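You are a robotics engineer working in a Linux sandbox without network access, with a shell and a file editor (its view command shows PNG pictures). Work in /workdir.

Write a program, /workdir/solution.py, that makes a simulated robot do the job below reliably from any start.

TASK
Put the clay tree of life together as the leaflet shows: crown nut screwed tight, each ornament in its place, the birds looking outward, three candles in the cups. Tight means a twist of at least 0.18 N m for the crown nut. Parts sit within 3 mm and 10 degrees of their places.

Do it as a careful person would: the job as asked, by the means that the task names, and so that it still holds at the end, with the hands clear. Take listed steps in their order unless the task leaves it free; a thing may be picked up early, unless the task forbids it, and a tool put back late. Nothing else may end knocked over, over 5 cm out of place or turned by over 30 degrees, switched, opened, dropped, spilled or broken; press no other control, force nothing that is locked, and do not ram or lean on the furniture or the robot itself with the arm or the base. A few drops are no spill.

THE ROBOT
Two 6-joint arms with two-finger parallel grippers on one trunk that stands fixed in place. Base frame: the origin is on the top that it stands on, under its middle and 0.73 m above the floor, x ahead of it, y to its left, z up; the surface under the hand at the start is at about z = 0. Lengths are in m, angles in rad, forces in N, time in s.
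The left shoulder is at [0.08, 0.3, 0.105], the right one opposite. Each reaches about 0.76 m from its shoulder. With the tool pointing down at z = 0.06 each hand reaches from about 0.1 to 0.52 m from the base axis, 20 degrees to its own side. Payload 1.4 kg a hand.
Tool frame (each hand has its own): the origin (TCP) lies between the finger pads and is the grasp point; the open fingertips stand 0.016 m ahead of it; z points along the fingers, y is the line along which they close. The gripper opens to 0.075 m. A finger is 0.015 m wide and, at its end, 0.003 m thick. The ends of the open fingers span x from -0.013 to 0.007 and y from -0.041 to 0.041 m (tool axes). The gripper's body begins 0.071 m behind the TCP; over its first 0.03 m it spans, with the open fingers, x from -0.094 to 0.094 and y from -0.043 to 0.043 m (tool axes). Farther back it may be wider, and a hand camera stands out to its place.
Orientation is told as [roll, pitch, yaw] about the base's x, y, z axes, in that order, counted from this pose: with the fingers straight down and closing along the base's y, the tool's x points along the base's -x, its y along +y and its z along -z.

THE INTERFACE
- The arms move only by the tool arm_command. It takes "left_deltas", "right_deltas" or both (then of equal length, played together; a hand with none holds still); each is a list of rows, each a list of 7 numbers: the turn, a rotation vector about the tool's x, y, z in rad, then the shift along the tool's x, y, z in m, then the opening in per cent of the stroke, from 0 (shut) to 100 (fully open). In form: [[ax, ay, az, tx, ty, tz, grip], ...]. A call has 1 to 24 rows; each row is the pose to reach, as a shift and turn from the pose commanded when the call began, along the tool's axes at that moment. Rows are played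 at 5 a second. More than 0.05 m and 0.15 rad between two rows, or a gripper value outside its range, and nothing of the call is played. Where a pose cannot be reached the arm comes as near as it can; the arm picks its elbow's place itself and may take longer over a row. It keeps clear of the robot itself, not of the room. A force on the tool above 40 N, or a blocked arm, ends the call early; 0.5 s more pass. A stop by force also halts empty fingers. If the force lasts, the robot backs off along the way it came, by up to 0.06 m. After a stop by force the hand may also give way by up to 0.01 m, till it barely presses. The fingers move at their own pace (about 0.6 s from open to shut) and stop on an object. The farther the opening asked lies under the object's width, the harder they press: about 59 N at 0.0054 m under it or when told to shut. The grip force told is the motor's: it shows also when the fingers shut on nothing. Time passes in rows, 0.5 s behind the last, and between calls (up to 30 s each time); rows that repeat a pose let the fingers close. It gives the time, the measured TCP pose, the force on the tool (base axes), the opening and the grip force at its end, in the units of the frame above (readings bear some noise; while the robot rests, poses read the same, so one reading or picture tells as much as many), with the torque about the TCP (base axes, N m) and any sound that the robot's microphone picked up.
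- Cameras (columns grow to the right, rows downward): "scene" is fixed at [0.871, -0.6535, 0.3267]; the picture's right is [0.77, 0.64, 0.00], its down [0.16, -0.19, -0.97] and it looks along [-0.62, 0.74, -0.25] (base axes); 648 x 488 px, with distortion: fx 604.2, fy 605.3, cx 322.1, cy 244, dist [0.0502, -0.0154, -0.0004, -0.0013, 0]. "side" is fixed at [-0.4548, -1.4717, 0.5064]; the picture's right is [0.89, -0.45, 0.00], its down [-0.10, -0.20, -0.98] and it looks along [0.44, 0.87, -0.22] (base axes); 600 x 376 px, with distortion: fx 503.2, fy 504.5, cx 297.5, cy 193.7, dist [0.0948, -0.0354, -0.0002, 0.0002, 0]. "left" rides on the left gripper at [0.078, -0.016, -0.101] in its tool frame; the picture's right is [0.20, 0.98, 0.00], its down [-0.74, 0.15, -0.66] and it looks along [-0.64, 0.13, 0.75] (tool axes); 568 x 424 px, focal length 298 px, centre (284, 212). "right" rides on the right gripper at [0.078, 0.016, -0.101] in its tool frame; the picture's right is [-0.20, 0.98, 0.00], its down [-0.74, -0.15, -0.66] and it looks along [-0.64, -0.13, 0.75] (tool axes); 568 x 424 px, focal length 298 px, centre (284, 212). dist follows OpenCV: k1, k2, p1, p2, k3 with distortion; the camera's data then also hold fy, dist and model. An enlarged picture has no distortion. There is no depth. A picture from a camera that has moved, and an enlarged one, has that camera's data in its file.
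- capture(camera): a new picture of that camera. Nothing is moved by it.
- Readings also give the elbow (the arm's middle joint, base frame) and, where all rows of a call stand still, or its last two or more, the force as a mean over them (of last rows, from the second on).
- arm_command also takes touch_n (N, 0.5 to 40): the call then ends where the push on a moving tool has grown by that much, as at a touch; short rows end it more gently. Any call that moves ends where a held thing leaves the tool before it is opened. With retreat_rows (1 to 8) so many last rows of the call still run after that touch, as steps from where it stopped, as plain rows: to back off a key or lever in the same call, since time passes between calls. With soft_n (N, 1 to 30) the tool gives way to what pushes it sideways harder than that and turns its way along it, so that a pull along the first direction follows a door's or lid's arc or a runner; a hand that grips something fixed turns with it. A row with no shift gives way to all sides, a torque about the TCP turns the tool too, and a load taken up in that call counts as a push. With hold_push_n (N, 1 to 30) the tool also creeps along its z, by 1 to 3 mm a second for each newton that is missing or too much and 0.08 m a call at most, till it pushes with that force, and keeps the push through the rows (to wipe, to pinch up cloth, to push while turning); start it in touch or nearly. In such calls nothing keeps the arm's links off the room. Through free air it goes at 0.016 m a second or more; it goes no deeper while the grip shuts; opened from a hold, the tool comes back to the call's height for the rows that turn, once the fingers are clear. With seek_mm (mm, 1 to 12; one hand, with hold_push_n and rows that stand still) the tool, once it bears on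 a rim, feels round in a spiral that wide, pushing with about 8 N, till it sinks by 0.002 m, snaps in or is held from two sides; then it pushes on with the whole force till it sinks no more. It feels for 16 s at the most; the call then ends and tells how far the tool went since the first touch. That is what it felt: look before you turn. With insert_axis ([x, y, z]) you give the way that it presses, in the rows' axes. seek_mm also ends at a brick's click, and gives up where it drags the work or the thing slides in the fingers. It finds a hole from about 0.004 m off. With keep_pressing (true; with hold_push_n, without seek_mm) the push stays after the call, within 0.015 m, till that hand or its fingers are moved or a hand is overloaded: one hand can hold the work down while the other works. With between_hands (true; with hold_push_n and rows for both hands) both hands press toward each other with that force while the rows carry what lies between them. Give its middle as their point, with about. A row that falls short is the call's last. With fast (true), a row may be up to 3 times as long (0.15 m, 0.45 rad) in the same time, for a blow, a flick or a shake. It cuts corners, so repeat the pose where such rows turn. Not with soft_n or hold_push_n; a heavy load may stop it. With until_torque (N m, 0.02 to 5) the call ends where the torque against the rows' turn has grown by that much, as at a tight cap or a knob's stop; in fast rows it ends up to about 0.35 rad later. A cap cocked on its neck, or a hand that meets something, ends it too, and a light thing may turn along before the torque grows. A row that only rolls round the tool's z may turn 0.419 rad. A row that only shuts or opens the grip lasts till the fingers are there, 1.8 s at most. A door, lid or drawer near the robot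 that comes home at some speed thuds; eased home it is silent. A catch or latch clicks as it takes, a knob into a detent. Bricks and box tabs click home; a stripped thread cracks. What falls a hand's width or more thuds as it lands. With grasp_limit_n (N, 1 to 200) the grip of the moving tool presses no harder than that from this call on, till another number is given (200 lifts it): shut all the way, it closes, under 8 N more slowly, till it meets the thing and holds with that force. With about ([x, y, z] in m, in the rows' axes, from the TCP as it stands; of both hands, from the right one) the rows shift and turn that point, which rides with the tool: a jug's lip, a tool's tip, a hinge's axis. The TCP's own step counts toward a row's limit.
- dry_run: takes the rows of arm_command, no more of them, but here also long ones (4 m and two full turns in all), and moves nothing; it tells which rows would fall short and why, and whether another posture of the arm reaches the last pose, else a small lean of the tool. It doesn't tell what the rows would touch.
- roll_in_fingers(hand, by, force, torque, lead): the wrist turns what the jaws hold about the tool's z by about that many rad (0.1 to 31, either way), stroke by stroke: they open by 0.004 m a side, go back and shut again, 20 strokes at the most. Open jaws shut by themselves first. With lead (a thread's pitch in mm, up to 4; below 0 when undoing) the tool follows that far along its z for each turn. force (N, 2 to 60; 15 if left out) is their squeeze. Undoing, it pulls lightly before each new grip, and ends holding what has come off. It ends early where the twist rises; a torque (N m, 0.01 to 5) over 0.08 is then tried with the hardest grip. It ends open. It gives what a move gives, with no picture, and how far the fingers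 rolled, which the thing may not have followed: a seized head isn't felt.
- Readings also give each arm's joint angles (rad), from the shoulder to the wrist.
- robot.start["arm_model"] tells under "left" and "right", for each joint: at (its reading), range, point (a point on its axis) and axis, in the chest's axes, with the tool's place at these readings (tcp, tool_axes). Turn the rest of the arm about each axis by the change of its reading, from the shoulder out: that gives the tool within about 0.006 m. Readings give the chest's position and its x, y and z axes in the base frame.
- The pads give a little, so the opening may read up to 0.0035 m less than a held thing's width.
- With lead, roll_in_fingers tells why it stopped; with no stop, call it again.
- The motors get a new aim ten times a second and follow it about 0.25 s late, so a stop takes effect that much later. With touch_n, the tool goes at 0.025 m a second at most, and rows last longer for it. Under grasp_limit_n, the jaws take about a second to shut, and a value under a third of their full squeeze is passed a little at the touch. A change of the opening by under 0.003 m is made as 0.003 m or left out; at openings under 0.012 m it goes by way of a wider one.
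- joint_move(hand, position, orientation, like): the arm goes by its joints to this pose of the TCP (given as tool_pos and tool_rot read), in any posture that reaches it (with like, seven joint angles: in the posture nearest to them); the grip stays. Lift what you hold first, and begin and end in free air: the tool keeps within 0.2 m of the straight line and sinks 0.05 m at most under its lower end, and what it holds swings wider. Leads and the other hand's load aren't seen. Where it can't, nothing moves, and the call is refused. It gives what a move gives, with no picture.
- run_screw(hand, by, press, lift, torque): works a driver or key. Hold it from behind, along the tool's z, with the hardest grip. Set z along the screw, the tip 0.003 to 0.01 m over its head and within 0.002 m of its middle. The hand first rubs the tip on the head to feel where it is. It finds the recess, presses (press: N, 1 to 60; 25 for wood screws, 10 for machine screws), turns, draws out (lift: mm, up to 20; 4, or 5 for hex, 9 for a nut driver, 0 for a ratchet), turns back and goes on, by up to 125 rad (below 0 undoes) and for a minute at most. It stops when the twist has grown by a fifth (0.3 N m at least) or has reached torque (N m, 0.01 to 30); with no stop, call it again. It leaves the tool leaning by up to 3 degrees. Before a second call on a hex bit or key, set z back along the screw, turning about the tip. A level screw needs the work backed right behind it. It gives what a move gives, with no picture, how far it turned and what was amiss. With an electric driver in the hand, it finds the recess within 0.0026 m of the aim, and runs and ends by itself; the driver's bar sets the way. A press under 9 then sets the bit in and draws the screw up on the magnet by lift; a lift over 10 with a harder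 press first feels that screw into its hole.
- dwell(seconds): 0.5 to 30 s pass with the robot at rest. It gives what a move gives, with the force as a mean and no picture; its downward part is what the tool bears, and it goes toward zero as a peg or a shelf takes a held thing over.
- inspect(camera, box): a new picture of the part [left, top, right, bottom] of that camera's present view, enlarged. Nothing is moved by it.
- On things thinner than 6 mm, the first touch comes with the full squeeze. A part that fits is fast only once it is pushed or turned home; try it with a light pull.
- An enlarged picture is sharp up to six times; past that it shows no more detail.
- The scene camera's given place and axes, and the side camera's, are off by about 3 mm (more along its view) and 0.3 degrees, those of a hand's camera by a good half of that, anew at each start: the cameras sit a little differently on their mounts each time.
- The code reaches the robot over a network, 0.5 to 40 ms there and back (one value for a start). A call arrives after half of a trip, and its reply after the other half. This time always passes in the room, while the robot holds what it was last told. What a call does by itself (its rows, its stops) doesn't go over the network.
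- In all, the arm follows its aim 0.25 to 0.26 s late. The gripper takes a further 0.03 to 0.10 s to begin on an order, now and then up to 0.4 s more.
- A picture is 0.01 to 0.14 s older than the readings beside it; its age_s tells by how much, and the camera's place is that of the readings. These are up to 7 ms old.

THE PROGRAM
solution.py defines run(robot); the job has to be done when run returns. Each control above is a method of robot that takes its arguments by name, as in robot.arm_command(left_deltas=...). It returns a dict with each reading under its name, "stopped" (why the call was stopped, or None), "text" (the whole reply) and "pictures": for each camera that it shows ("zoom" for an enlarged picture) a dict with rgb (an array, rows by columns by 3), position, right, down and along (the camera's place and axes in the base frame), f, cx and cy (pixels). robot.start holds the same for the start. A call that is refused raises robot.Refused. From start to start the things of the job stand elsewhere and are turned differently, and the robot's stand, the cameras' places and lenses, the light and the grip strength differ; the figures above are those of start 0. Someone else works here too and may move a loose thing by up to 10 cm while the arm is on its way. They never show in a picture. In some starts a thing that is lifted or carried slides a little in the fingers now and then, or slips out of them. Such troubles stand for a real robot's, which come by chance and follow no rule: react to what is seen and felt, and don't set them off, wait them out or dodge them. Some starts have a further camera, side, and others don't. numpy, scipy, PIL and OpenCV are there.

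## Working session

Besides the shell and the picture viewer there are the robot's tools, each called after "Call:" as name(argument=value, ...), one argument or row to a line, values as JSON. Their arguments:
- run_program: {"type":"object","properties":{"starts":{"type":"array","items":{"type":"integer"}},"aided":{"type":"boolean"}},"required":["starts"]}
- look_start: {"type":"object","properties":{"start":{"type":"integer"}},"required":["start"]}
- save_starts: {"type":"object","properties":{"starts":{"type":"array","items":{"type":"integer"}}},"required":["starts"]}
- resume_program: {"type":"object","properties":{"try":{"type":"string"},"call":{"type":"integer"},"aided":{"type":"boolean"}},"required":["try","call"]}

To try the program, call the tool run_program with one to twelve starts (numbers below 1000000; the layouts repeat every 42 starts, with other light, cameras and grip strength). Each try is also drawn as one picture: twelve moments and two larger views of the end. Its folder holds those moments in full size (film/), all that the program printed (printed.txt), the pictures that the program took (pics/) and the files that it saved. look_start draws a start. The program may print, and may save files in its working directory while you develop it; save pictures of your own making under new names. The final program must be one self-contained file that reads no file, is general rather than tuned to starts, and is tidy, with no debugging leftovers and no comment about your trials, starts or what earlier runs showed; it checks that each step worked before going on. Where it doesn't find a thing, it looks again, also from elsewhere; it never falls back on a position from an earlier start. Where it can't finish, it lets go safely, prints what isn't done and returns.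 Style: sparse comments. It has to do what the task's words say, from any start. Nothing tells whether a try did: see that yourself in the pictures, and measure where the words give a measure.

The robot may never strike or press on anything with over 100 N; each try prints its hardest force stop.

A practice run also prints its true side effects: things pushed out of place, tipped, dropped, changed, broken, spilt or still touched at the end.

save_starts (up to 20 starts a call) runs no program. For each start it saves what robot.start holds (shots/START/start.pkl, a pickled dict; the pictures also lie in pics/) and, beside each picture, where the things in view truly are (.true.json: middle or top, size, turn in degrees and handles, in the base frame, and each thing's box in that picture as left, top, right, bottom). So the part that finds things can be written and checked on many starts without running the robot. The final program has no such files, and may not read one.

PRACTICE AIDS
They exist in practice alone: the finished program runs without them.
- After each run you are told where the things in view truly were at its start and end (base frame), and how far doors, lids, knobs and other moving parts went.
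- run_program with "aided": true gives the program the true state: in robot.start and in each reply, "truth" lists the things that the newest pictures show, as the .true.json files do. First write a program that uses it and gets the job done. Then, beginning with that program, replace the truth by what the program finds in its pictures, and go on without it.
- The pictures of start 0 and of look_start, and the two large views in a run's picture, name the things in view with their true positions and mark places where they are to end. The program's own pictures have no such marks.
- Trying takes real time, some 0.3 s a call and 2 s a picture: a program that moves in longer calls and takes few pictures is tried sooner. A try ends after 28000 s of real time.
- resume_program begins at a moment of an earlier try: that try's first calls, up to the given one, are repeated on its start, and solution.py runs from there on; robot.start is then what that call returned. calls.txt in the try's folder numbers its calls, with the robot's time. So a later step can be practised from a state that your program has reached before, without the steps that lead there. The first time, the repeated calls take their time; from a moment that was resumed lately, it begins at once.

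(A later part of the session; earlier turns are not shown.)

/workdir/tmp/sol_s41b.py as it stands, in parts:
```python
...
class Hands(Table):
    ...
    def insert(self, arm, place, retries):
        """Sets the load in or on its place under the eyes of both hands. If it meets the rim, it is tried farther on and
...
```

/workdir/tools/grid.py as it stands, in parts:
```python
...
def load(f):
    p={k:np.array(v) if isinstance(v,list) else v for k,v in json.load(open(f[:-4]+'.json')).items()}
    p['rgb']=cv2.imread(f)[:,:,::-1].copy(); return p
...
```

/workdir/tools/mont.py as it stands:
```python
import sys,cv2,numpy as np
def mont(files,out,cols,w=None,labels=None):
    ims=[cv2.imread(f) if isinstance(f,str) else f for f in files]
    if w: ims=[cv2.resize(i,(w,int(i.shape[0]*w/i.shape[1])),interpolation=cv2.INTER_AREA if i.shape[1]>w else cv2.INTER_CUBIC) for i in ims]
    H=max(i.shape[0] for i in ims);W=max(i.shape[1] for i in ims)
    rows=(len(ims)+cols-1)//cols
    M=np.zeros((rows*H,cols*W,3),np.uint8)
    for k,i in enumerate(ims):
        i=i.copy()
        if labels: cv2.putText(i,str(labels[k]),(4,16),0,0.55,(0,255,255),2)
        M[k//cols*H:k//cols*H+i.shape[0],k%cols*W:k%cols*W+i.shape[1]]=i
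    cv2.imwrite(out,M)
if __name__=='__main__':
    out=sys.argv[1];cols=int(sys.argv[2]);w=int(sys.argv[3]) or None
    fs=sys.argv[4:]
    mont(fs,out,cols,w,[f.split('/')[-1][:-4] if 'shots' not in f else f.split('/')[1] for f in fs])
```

View /workdir/runs/042_start341/film.png

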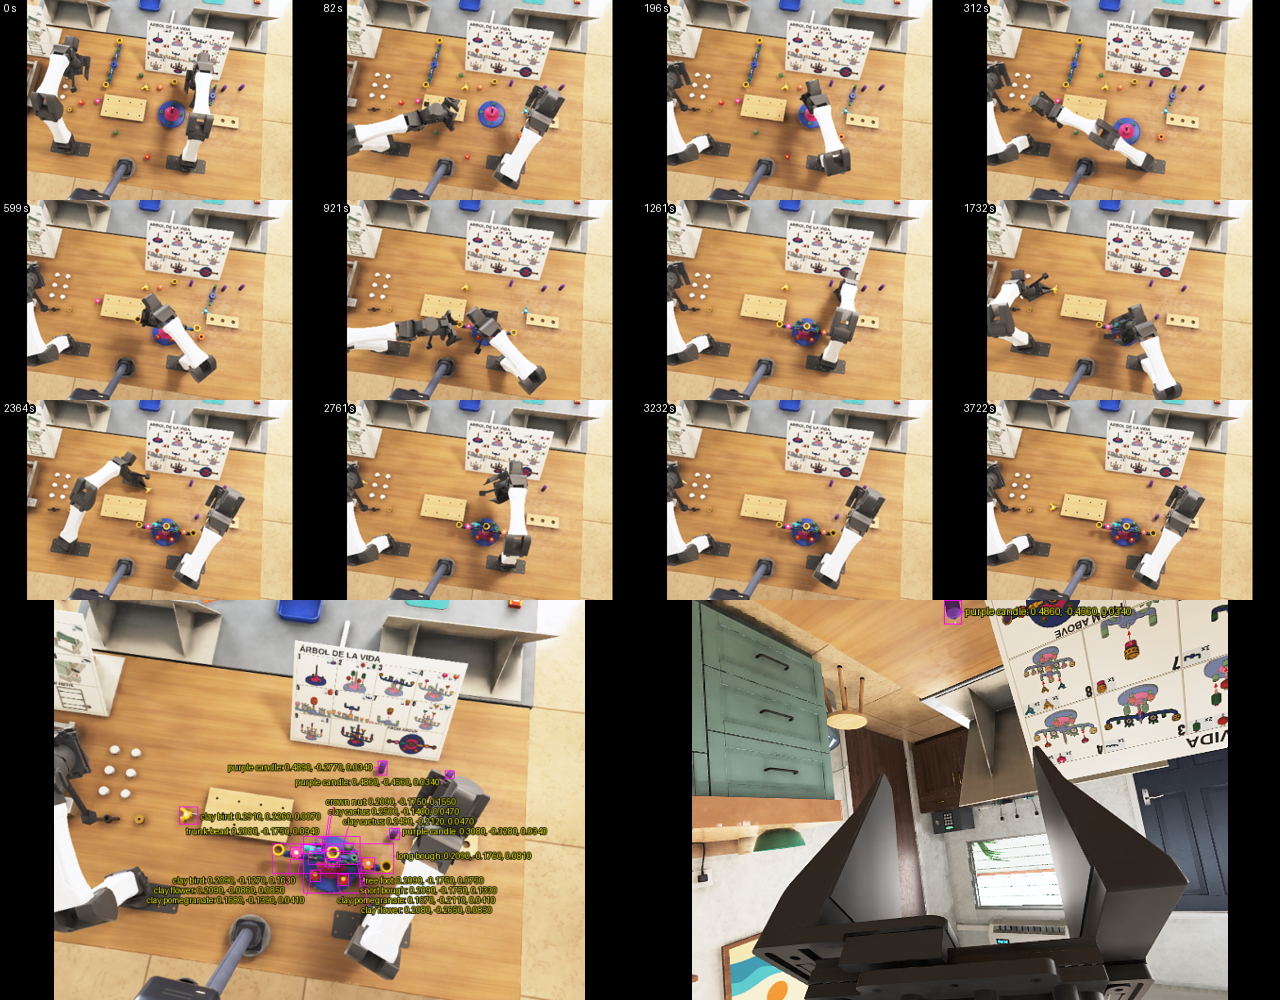

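```bash
cd /workdir && cat runs/042_start341/printed.txt | head -40; cat tools/show.py; awk '$3=="s" && $4=="joint_move"' runs/042_start341/calls.txt | head -60 | tr '\n' ';'; ls runs/042_start341/pics | sed -n 1,12p; cat tools/harness.py
```

```text
long bough: the foot is not where it was
teal bird: the fingers did not close as they should
yellow bird: the short bough is not where it was
yellow bird: the short bough is not where it was
yellow bird: the yellow bird is not held so that it can be put down there
yellow bird: the short bough is not where it was
yellow bird: the short bough is not where it was
yellow bird: the short bough is not where it was
yellow bird: the yellow bird is not held so that it can be put down there
yellow bird: the short bough is not where it was
yellow bird: the short bough is not where it was
yellow bird: the short bough is not where it was
yellow bird: the short bough is not where it was
yellow bird: the yellow bird is not held so that it can be put down there
yellow bird: the short bough is not where it was
yellow bird: the short bough is not where it was
yellow bird: the short bough is not where it was
yellow bird: the short bough is not where it was
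yellow bird: the short bough is not where it was
Not done: yellow bird, top candle, left candle, right candle
"""show.py run pattern cols width -> tmp/m1.png"""
import sys,glob,cv2,re,os
sys.path.insert(0,'/workdir/tools')
from mont import mont
d=sorted(glob.glob(f'/workdir/runs/{int(sys.argv[1]):03d}_*'))[0] if sys.argv[1].isdigit() else sys.argv[1]
fs=[f for f in sorted(glob.glob(d+'/**/d*.jpg',recursive=True)) if re.search(sys.argv[2],os.path.basename(f))]
mont([cv2.imread(f) for f in fs],'/workdir/tmp/m1.png',int(sys.argv[3]),int(sys.argv[4]),[os.path.basename(f)[1:-4] for f in fs]); print(len(fs))
3 3.0 s joint_move;4 4.3 s joint_move;330 504.7 s joint_move;344 528.4 s joint_move;357 547.8 s joint_move;360 555.1 s joint_move;863 1265.7 s joint_move;865 1269.6 s joint_move;1034 1531.5 s joint_move;1045 1555.2 s joint_move;1058 1580.9 s joint_move;1060 1582.8 s joint_move;1100 1660.2 s joint_move;1115 1691.1 s joint_move;1127 1716.1 s joint_move;1129 1718.0 s joint_move;1164 1780.4 s joint_move;1166 1786.1 s joint_move;1205 1861.1 s joint_move;1216 1884.9 s joint_move;1228 1908.9 s joint_move;1230 1910.8 s joint_move;1271 1994.8 s joint_move;1282 2017.8 s joint_move;1294 2041.9 s joint_move;1296 2043.8 s joint_move;1398 2244.8 s joint_move;1410 2269.2 s joint_move;1422 2294.0 s joint_move;1424 2295.9 s joint_move;1463 2367.0 s joint_move;1465 2371.9 s joint_move;1508 2456.0 s joint_move;1520 2477.7 s joint_move;1532 2503.4 s joint_move;1534 2505.3 s joint_move;1578 2597.1 s joint_move;1589 2622.1 s joint_move;1601 2647.0 s joint_move;1603 2648.9 s joint_move;1644 2732.7 s joint_move;1655 2756.9 s joint_move;1668 2780.1 s joint_move;1670 2782.0 s joint_move;1709 2862.2 s joint_move;1720 2886.7 s joint_move;1732 2912.1 s joint_move;1734 2914.0 s joint_move;1775 2992.8 s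 joint_move;1786 3016.0 s joint_move;1794 3027.9 s joint_move;1796 3029.9 s joint_move;1837 3110.3 s joint_move;1848 3136.1 s joint_move;1861 3160.1 s joint_move;1863 3162.1 s joint_move;1900 3233.1 s joint_move;1911 3257.4 s joint_move;1923 3281.8 s joint_move;1925 3283.8 s joint_move;000_left.json
000_left.png
000_right.json
000_right.png
000_scene.json
000_scene.png
000_side.json
000_side.png
001_left.json
001_left.png
002_right.json
002_right.png


# ---- development harness
import pickle, time, base64, zlib, os, sys, traceback
np.set_printoptions(precision=1, suppress=True, linewidth=190)
SHOTS = []; T00 = time.time(); JOB = None; DRAW = True
LOG = open('log.txt', 'w')
def log(*a): print(*a, file=LOG, flush=True)
def draw(view, items, name):
    SHOTS.append(name)
    if not DRAW: return
    im = view.rgb[:, :, ::-1].astype(np.uint8).copy()
    for k, (s, T) in enumerate(items):
        h = view.hands + [o for j, (s2, P) in enumerate(list(items)) if j != k for o in outlines(view, s2, P)]
        X, n, a, b = contour(view, s, T, h, 5)
        for p in view.pixels(X): cv2.circle(im, (int(p[0] * 16 - 8), int(p[1] * 16 - 8)), 14, (255, 255, 255), -1, cv2.LINE_AA, 4)
    cv2.imwrite(f"d{len(SHOTS):04d}_{name.replace(' ', '_')}.jpg", im, [cv2.IMWRITE_JPEG_QUALITY, 80])
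class Counted:
    def __init__(s, robot): s._r = robot; s.n = 0; s.t = 0; s.pics = 0
    def __getattr__(s, k):
        f = getattr(s._r, k)
        if k in ('start', 'Refused'): return f
        def g(**kw):
            r = f(**kw); s.n += 1; s.t = r.get('time_s', s.t); s.last = r; s.pics += k in ('capture', 'inspect')
            if r.get('stopped'): log('   !! STOP', s.n, r['stopped'])
            for l in r.get('text', '').split('\n'):
                if 'out of reach' in l: log('   !! REACH', s.n, l)
                if 'sound' in l or 'heard' in l: log('   !! SOUND', s.n, l)
            return r
        return g
def save_state(job, name):
    ix = lambda t: job.things.index(t) if t in job.things else None
    st = dict(things=[(t.kind.name, t.pose, ix(t.host)) for t in job.things], fixtures=[(t.kind.name, t.pose) for t in job.fixtures], yard=job.yard and job.yard.points,
              parts=[(ix(p.part), p.seat) for p in job.steps], flags={k: getattr(job, k) for k in ('surveyed', 'stand_chosen', 'tight', 'lost_at')},
              arms=[{k: v for k, v in a.__dict__.items() if k in ('flaws', 'aim', 'bias', 'sense', 'grip', 'told_lens', 'sightings', 'held', 'screen', 'window')} for a in job.arms],
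              loads=[ix(a.load) for a in job.arms], call=job.robot.n, rng=job.rng.bit_generator.state)
    pickle.dump(st, open(f'state_{job.robot.n:04d}_{name.replace(" ", "_")}.pkl', 'wb'))
def load_state(job, st):
    job.things = [Thing(job.kinds[n], T) for n, T, h in st['things']]; job.fixtures = [Thing(job.kinds[n], T) for n, T in st['fixtures']]
    job.yard = ConvexHull(st['yard']) if st.get('yard') is not None else None; job.fence_in(); at = lambda k: None if k is None else job.things[k]
    for t, s in zip(job.things, st['things']): t.host = at(s[2])
    for p, (k, seat) in zip(job.steps, st['parts']):
        p.part = at(k)
        if p.name in ('foot', 'crown nut'): p.seat = seat
    job.foot = job.things[0]; job.__dict__.update(st['flags']); job.rng.bit_generator.state = st['rng']
    for a, d, k in zip(job.arms, st['arms'], st['loads']): a.__dict__.update(d); a.assume(a.flaws); a.load = at(k)
    job.robot.n = st['call'] + 2
_recognise = recognise
def recognise(patches, kinds, others):
    r = _recognise(patches, kinds, others); score, kind, T = r
    name = f"rec{len(patches)} {kind.name if kind else None} {score:.2f}"
    if kind:
        draw(patches[-1].view, [(kind.shape, T)], name)
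        log('     ', len(SHOTS), name, apply(T, kind.centre) * 1e3, 'tilt', round(angle(T[:3, 2], EZ) / DEG), 'low', round(apply(T, kind.points)[:, 2].min() * 1e3, 1))
    return r
_find_board = find_board
def find_board(views, masks, corners, places):
    score, T = _find_board(views, masks, corners, places); log('   board', corners[2] * 1e3, round(score, 2), T[:3, 3] * 1e3, round(heading(T) / DEG, 1))
    return score, T
_find_disc = find_disc
def find_disc(view):
    r = _find_disc(view); log('      disc', round(r[0], 2), r[1] * 1e3); return r
_calibrate = calibrate
def calibrate(arm, foot, movable):
    r = _calibrate(arm, foot, movable); log('      calib', arm.hand, len(arm.sightings), 'worst', round(r[1], 1), r[0][:3, 3] * 1e3); return r
_fit = Table.fit
def fit(self, views, thing, belief, reaches, start=None):
    f = _fit(self, views, thing, belief, reaches, start); who = sys._getframe(1).f_code.co_name; c = thing.kind.centre
    if start is None and (who != "spot_foot" or f.score > 0.5):
        n0 = len(SHOTS) + 1
        if who != 'anchored' or f.score < 0.4:
            for v in (views[-1:] if who == 'locate' else views if who != 'follow_host' or f.score < 0.4 else []): draw(v, [(thing.kind.shape, f.pose)], f'{who} {thing.kind.name} {f.score:.2f}')
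        P = thing.kind.like(f.pose, thing.pose)
        log('      ', who, thing.kind.name, len(views), round(f.score, 2), 'deg', gap(thing.pose, P)[:3] / DEG, 'mm', (apply(P, c) - thing.centre) * 1e3, f'd{n0}' if len(SHOTS) >= n0 else '', f'c{self.robot.n}')
    return f
Table.fit = fit
def traced(cls, name, before=None, after=None):
    f = getattr(cls, name)
    def g(*a, **k):
        if before: before(*a, **k)
        r = f(*a, **k)
        if after: after(r, *a, **k)
        return r
    setattr(cls, name, g)
def stamp(job): return f'[call {job.robot.n} t {job.robot.t:.0f} real {time.time() - T00:.0f}]'
def tiltof(G): return round(angle(G[:3, 2], -EZ) / DEG)
for _n in ('begin', 'fill', 'stand_foot', 'screw', 'straighten', 'review', 'recover'):
    traced(Job, _n, lambda job, place, _n=_n: (log(_n.upper(), place.name, stamp(job)), save_state(job, _n + '_' + place.name)))
traced(Job, 'carry', lambda job, leg: log('  carry', leg.thing.kind.name, leg.thing.centre * 1e3, 'tilt', round(angle(leg.thing.pose[:3, 2], EZ) / DEG), leg.arm.hand, 'cost', round(leg.cost, 2), 'w', leg.width * 1e3, 'in part', tiltof(leg.grasp), 'on table', tiltof(leg.thing.pose @ leg.grasp), '->', leg.end.name, leg.end.pose[:3, 3] * 1e3, stamp(job)))
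traced(Job, 'choose_stand', None, lambda r, job: log('  stand', job.foot.pose[:3, 3] * 1e3, round(heading(job.foot.pose) / DEG), '->', job.steps[0].seat[:3, 3] * 1e3, round(heading(job.steps[0].seat) / DEG)))
traced(Job, 'bear', None, lambda r, job, arm, goal, h, *a, **k: log('    bear', round(h * 1e3, 1), 'off', (arm.load.pose[:3, 3] - goal[:3, 3] - h * EZ) * 1e3, 'tilt', round(angle(arm.load.pose[:3, 2], goal[:3, 2]) / DEG, 1), 'F', arm.reply[arm.hand + '_ft_force'], 'w', round(arm.opening * 1e3, 1)))
traced(Job, 'fit_load', None, lambda r, job, arm, *a: log('    !! SLID' if r > 0.007 else '    load off', round(r * 1e3, 1)) if r > 0.004 else None)
traced(Job, 'post', None, lambda r, job, arm, point, *a: log('    post', len(r), ((r[-1].tool @ r[-1].lens)[:3, 3] - point) * 1e3, 'own', ((arm.tool @ arm.lens)[:3, 3] - point) * 1e3, stamp(job)))
traced(Job, 'best_stroke', None, lambda r, job, thing, *a: log('    stroke', r[0].hand, 'w', r[2] * 1e3, 'tilt', tiltof(r[1]), 'by', round(r[3] / DEG)))
traced(Job, 'swivel', None, lambda r, job, arm, start, axis, a0, a, *_, **k: log('    swivel', round(a / DEG), 'off', gap(swivelled(start, a, axis), arm.tool)[3:] * 1e3, 'F', arm.reply[arm.hand + '_ft_force'], 'T', arm.reply[arm.hand + '_wrist_torque'], 'z', round(arm.tool[2, 3] * 1e3, 1)) if a else None)
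traced(Job, 'nut_dots', None, lambda r, job, *a: log('    dots', round(abs(r), 3), round(np.angle(r) / DEG / 10, 1), 'tree', round(heading(job.foot.pose) / DEG, 1), job.foot.pose[:2, 3] * 1e3))
traced(Job, 'thread_left', None, lambda r, job, *a: log('    thread left', round(r * 1e3, 2), stamp(job)))
for _n in ('search', 'find_foot', 'learn_both', 'lay_aside', 'check', 'set_down', 'insert', 'descend'): traced(Job, _n, lambda job, *a, _n=_n: log('   ', _n, stamp(job)))
traced(Job, 'search', None, lambda r, job, *a: log('   searched: missing', [k.name for k in job.missing()], 'unsure', [t.kind.name for t in job.things if t.glimpse], stamp(job)))
_pinch = Hands.pinch
def pinch(self, arm, width, squeeze):
    try: _pinch(self, arm, width, squeeze)
    finally: log('    pinch', round(width * 1e3, 1), '->', round(arm.opening * 1e3, 1), arm.reply[arm.hand + '_gripper_force'])
Hands.pinch = pinch
TROUBLES = []; MAXT = 60
def _tinit(self, *a):
    TROUBLES.append(type(self))
    if TROUBLES.count(Trouble) > MAXT: log('ABORT', *a); JOB.reviewed = True
    Exception.__init__(self, *a); log('  !! TROUBLE', type(self).__name__, *a, [f.name for f in traceback.extract_stack()[-7:-1] if f.name != 'g'], stamp(JOB))
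Trouble.__init__ = _tinit
def setup(robot):
    global JOB
    JOB = job = Job(Counted(robot))
    if STATE: load_state(job, pickle.loads(zlib.decompress(base64.b64decode(STATE))))
    return job
def run(robot):
    job = setup(robot)
    try: job.work()
    finally:
        job.finish(); save_state(job, 'end'); print(stamp(job), 'pics', job.robot.pics)
```

```bash
cd /workdir && cat > tmp/showpics.py <<'EOF'
import sys,glob,cv2,os,json
sys.path.insert(0,'/workdir/tools')
from mont import mont
d,a,b=sys.argv[1],int(sys.argv[2]),int(sys.argv[3])
fs=[f for f in glob.glob(d+'/pics/*.png') if a<=int(os.path.basename(f).split('_')[0])<=b]
fs.sort(key=lambda f:int(os.path.basename(f).split('_')[0]))
mont([cv2.imread(f) for f in fs],'/workdir/tmp/m1.png',int(sys.argv[4]),int(sys.argv[5]),[os.path.basename(f)[:-4] for f in fs]); print(len(fs))
for f in fs:
    j=json.load(open(f[:-4]+'.json')); print(os.path.basename(f), [round(v,3) for v in j['position']], [round(v,2) for v in j['along']])
EOF
sed -n 1020,1060p runs/042_start341/calls.txt | tr '\n' ';'; python tmp/showpics.py runs/042_start341 1015 1058 5 320
```

```text
1020 1508.2 s arm_command;1021 1509.6 s arm_command;1022 1509.6 s inspect;1023 1510.8 s arm_command;1024 1512.4 s arm_command;1025 1512.4 s inspect;1026 1513.4 s arm_command;1027 1515.0 s arm_command;1028 1516.3 s arm_command;1029 1516.4 s inspect;1030 1522.2 s arm_command;1031 1525.2 s arm_command;1032 1525.3 s inspect;1033 1530.7 s arm_command;1034 1531.5 s joint_move;1035 1531.5 s capture;1036 1535.2 s arm_command;1037 1535.3 s capture;1038 1535.5 s capture;1039 1535.7 s inspect;1040 1540.0 s inspect;1041 1543.6 s arm_command;1042 1549.0 s arm_command;1043 1549.0 s inspect;1044 1554.5 s arm_command;1045 1555.2 s joint_move;1046 1555.2 s capture;1047 1559.0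 s arm_command;1048 1559.0 s capture;1049 1559.2 s capture;1050 1559.4 s inspect;1051 1563.7 s inspect;1052 1567.3 s arm_command;1053 1572.7 s arm_command;1054 1572.8 s inspect;1055 1578.3 s arm_command;1056 1579.0 s arm_command;1057 1580.2 s arm_command;1058 1580.9 s joint_move;1059 1582.1 s arm_command;1060 1582.8 s joint_move;13
1018_zoom.png [0.184, 0.041, 0.151] [0.01, -0.96, 0.29]
1021_zoom.png [0.074, -0.146, 0.264] [0.93, 0.1, -0.36]
1024_zoom.png [0.088, -0.145, 0.24] [0.93, 0.1, -0.36]
1027_zoom.png [0.096, -0.143, 0.225] [0.92, 0.1, -0.38]
1033_zoom.png [0.204, -0.266, 0.264] [0.12, 0.93, -0.36]
1035_zoom.png [0.386, -0.474, 0.134] [0.78, -0.51, -0.36]
1037_zoom.png [0.399, -0.478, 0.114] [0.78, -0.51, -0.36]
1039_zoom.png [0.41, -0.483, 0.098] [0.78, -0.51, -0.37]
1044_zoom.png [0.411, -0.482, 0.118] [0.78, -0.52, -0.36]
1046_zoom.png [0.214, -0.389, 0.121] [0.79, 0.5, -0.36]
1052_zoom.png [0.194, -0.402, 0.134] [0.78, 0.5, -0.36]
1054_zoom.png [0.311, -0.086, 0.104] [0.85, 0.37, -0.38]
1058_zoom.png [0.32, -0.082, 0.087] [0.86, 0.34, -0.37]
```

View /workdir/tmp/m1.png

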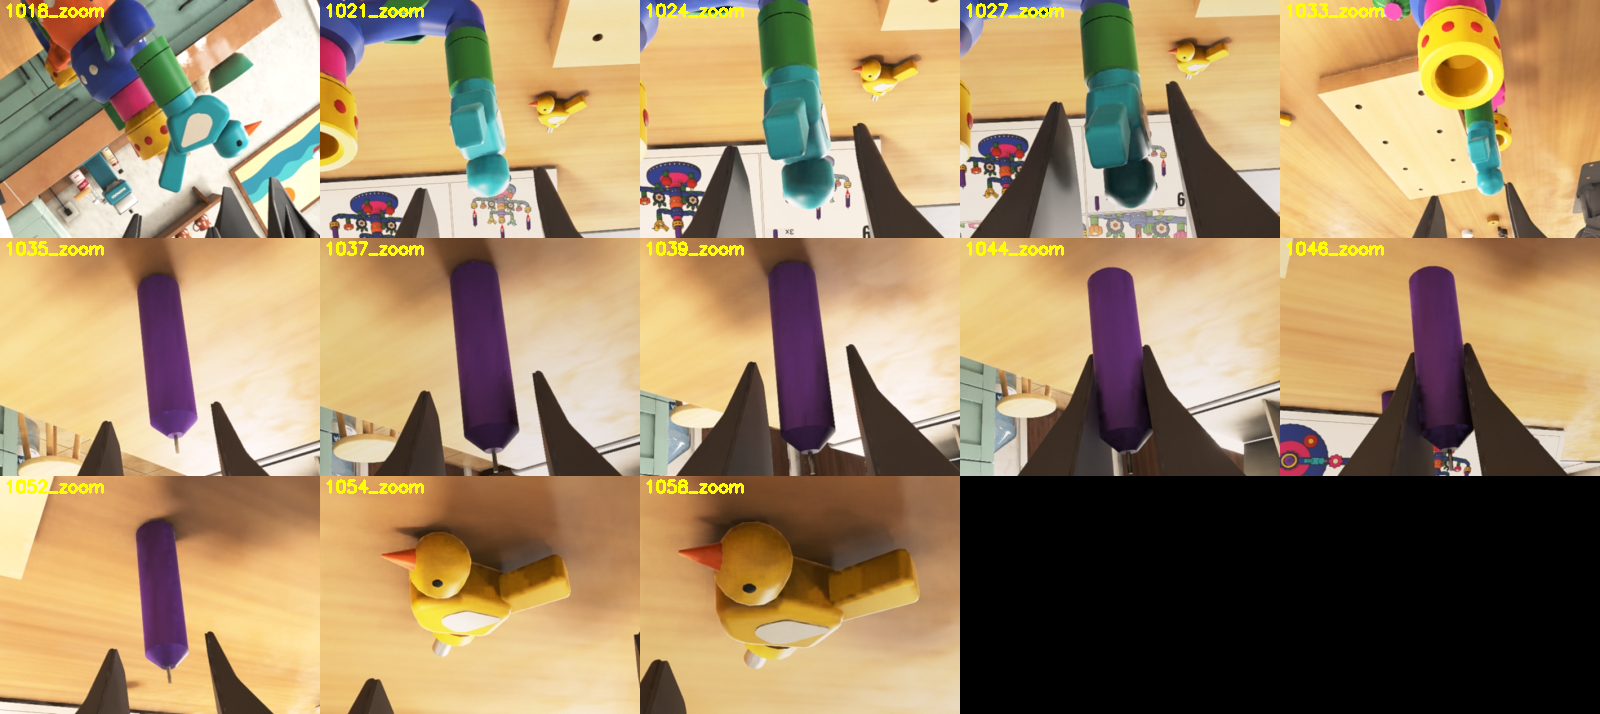

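```bash
cd /workdir && python tmp/showpics.py runs/042_start341 1059 1135 6 270
```

```text
29
1060_zoom.png [0.328, -0.077, 0.069] [0.86, 0.35, -0.37]
1063_zoom.png [0.331, -0.076, 0.094] [0.86, 0.35, -0.36]
1066_zoom.png [0.376, 0.025, 0.124] [0.75, -0.4, -0.52]
1072_right.png [0.266, 0.025, 0.248] [0.81, -0.3, -0.51]
1073_zoom.png [0.266, 0.025, 0.248] [0.81, -0.3, -0.51]
1075_right.png [0.378, 0.024, 0.296] [0.32, -0.49, -0.81]
1076_zoom.png [0.378, 0.024, 0.296] [0.32, -0.49, -0.81]
1079_zoom.png [0.493, 0.003, 0.175] [-0.12, 0.23, -0.97]
1083_zoom.png [0.488, -0.014, 0.157] [-0.11, 0.23, -0.97]
1086_zoom.png [0.49, -0.024, 0.139] [-0.11, 0.23, -0.97]
1090_zoom.png [0.491, -0.025, 0.162] [-0.12, 0.23, -0.97]
1093_zoom.png [0.21, -0.081, 0.189] [-0.1, -0.99, 0.13]
1096_right.png [0.199, -0.336, 0.32] [0.88, -0.45, -0.14]
1098_right.png [0.089, -0.071, 0.322] [0.43, -0.28, -0.86]
1099_right.png [0.089, -0.071, 0.322] [0.43, -0.28, -0.86]
1100_zoom.png [0.089, -0.071, 0.322] [0.43, -0.28, -0.86]
1101_zoom.png [0.195, 0.345, 0.316] [0.89, 0.42, -0.18]
1104_zoom.png [0.212, -0.082, 0.192] [-0.09, -0.99, 0.14]
1107_right.png [0.2, -0.337, 0.32] [0.88, -0.45, -0.15]
1110_right.png [0.134, -0.076, 0.327] [0.29, -0.33, -0.9]
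1111_right.png [0.134, -0.076, 0.327] [0.29, -0.34, -0.9]
1112_zoom.png [0.134, -0.076, 0.327] [0.29, -0.34, -0.9]
1113_zoom.png [0.196, 0.346, 0.316] [0.89, 0.42, -0.18]
1116_zoom.png [0.215, -0.082, 0.19] [-0.09, -0.99, 0.14]
1123_right.png [0.201, -0.337, 0.32] [0.88, -0.44, -0.14]
1125_right.png [0.163, -0.062, 0.341] [0.15, -0.32, -0.94]
1126_right.png [0.163, -0.062, 0.341] [0.15, -0.32, -0.94]
1127_zoom.png [0.163, -0.062, 0.341] [0.15, -0.32, -0.94]
1129_zoom.png [0.458, 0.054, 0.169] [-0.07, 0.24, -0.97]
```

View /workdir/tmp/m1.png

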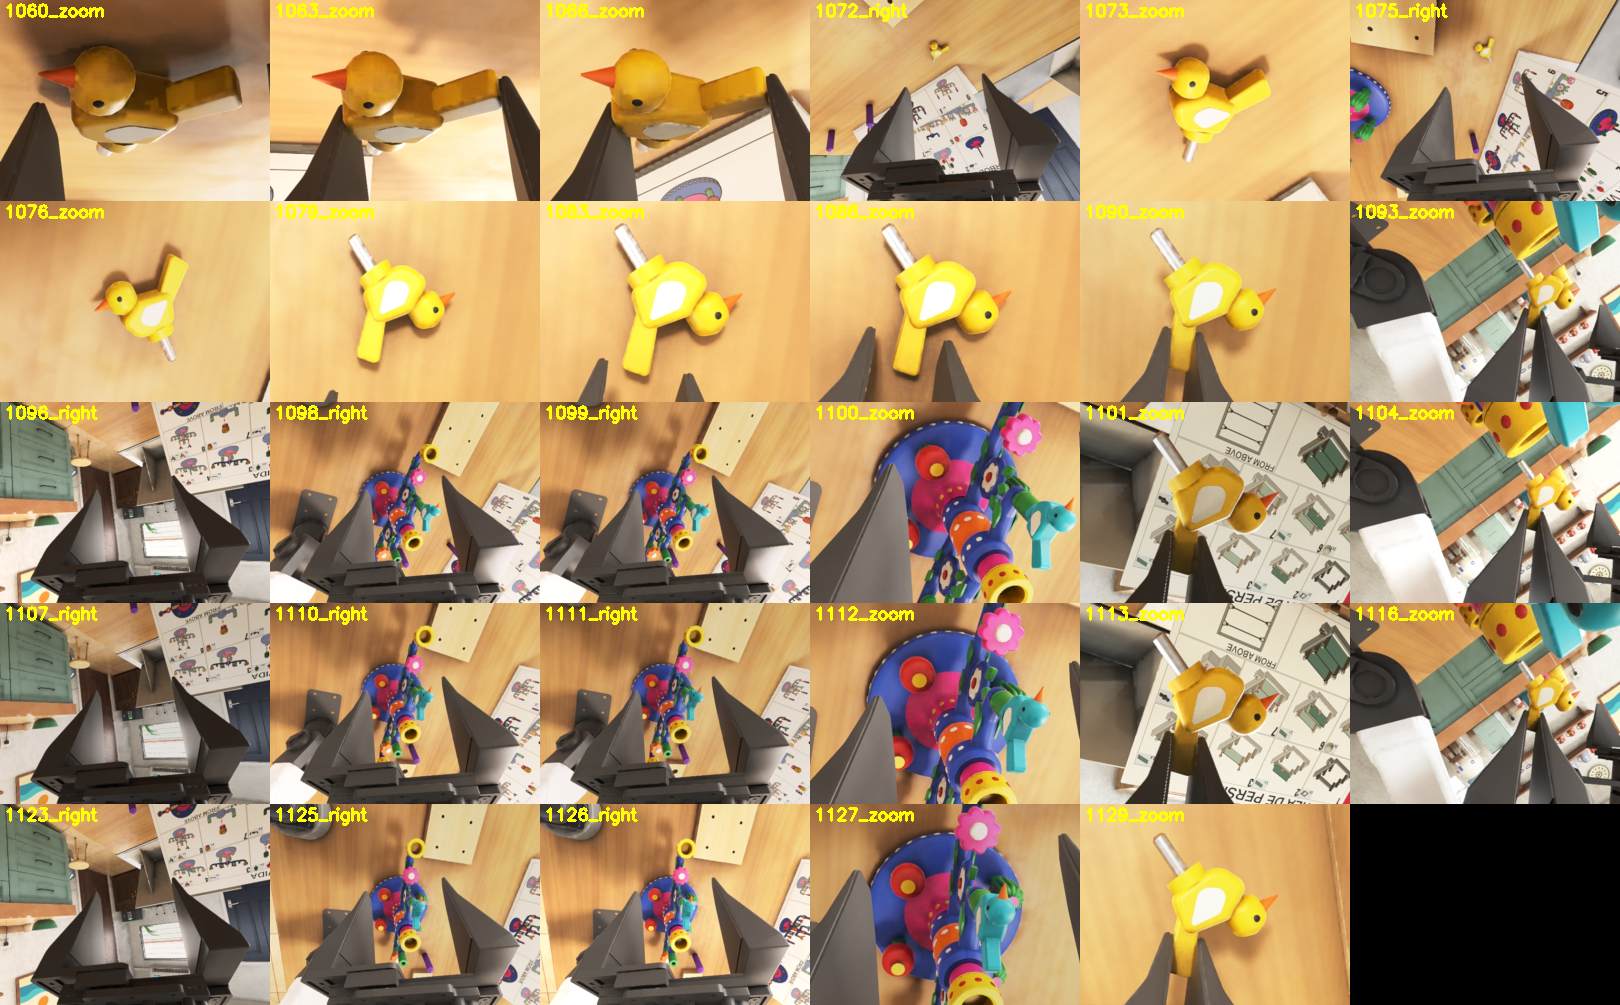

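```bash
cd /workdir && ls tools; cat tools/batch.sh; wc -l tools/*.py; ls -d runs/*_start5 runs/*_start47 runs/*_start89 runs/*_start131 2>/dev/null; grep -h "  stand" runs/03[5-9]_*/log.txt runs/04[01]_*/log.txt | awk '{print $0}' | sed 's/.*->//' | tr '\n' ';'
```

```text
batch.sh
build.py
dev.py
ed.py
fake.py
grid.py
harness.py
kin.py
lay.py
mont.py
offline.py
pics.py
quiet.txt
replay.py
runs.py
show.py
world.py
#!/bin/bash
# batch.sh tag "starts" [seed slip shove]
cd /workdir; tag=$1; cp solution.py tmp/sol_$tag.py; sed -i 's/DRAW = True/DRAW = False/' tmp/sol_$tag.py; mkdir -p tmp/b_$tag
for s in $2; do SRC=/workdir/tmp/sol_$tag.py timeout 900 nice python tools/offline.py $s $3 $4 $5 > tmp/b_$tag/$s.txt 2>&1; cp tmp/off$s/log.txt tmp/b_$tag/$s.log; done
touch tmp/b_$tag/done
   10 tools/build.py
   63 tools/dev.py
    3 tools/ed.py
  146 tools/fake.py
   25 tools/grid.py
  120 tools/harness.py
   28 tools/kin.py
   14 tools/lay.py
   16 tools/mont.py
   18 tools/offline.py
   15 tools/pics.py
   68 tools/replay.py
   28 tools/runs.py
    7 tools/show.py
    7 tools/world.py
  568 total
runs/036_start47
 [288. -96.  -0.] -60; [ 300. -144.   -0.] -90; [240.   0.  -0.] -90; [300. -48.  -0.] -105; [ 312. -132.   -0.] -90; [300.9 -95.2  -0. ] -98; [252.   0.  -0.] -90; [288. -36.  -0.] -105; [276.  12.  -0.] -75; [252.   0.  -0.] -90; [240. -36.  -0.] -90; [ 348. -144.   -0.] -105; [ 372. -144.   -0.] -105; [312.  12.  -0.] -105; [216. -12.  -0.] -90; [ 360. -156.   -0.] -105; [276.   0.  -0.] -75; [324.5  75.8  -0. ] -79; [ 336. -348.   -0.] -75; [ 348. -144.   -0.] -105; [ 264. -132.   -0.] -90; [ 264. -132.   -0.] -90; [372. -60.  -0.] -105; [264.   0.  -0.] -90; [314.1  56.5   0. ] -91; [324. -48.  -0.] -105; [336. -36.  -0.] -105; [348. -12.  -0.] -75; [271.6  44.1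   0. ] -102; [288.   0.  -0.] -105; [240.   0.  -0.] -90; [ 336. -252.   -0.] -120; [312. -48.  -0.] -120; [303.8  22.6   0. ] -86; [306.9  34.2  -0. ] -88; [310.1 -35.5  -0. ] -88; [264.  24.  -0.] -90; [289.7 -30.7  -0. ] -88; [288.   0.  -0.] -75; [348. -84.  -0.] -105; [324. -48.  -0.] -90; [336. -36.  -0.] -75; [240.   0.  -0.] -90; [288.   0.  -0.] -105; [280.4 -39.8   0. ] -90; [264.  24.  -0.] -105;
```

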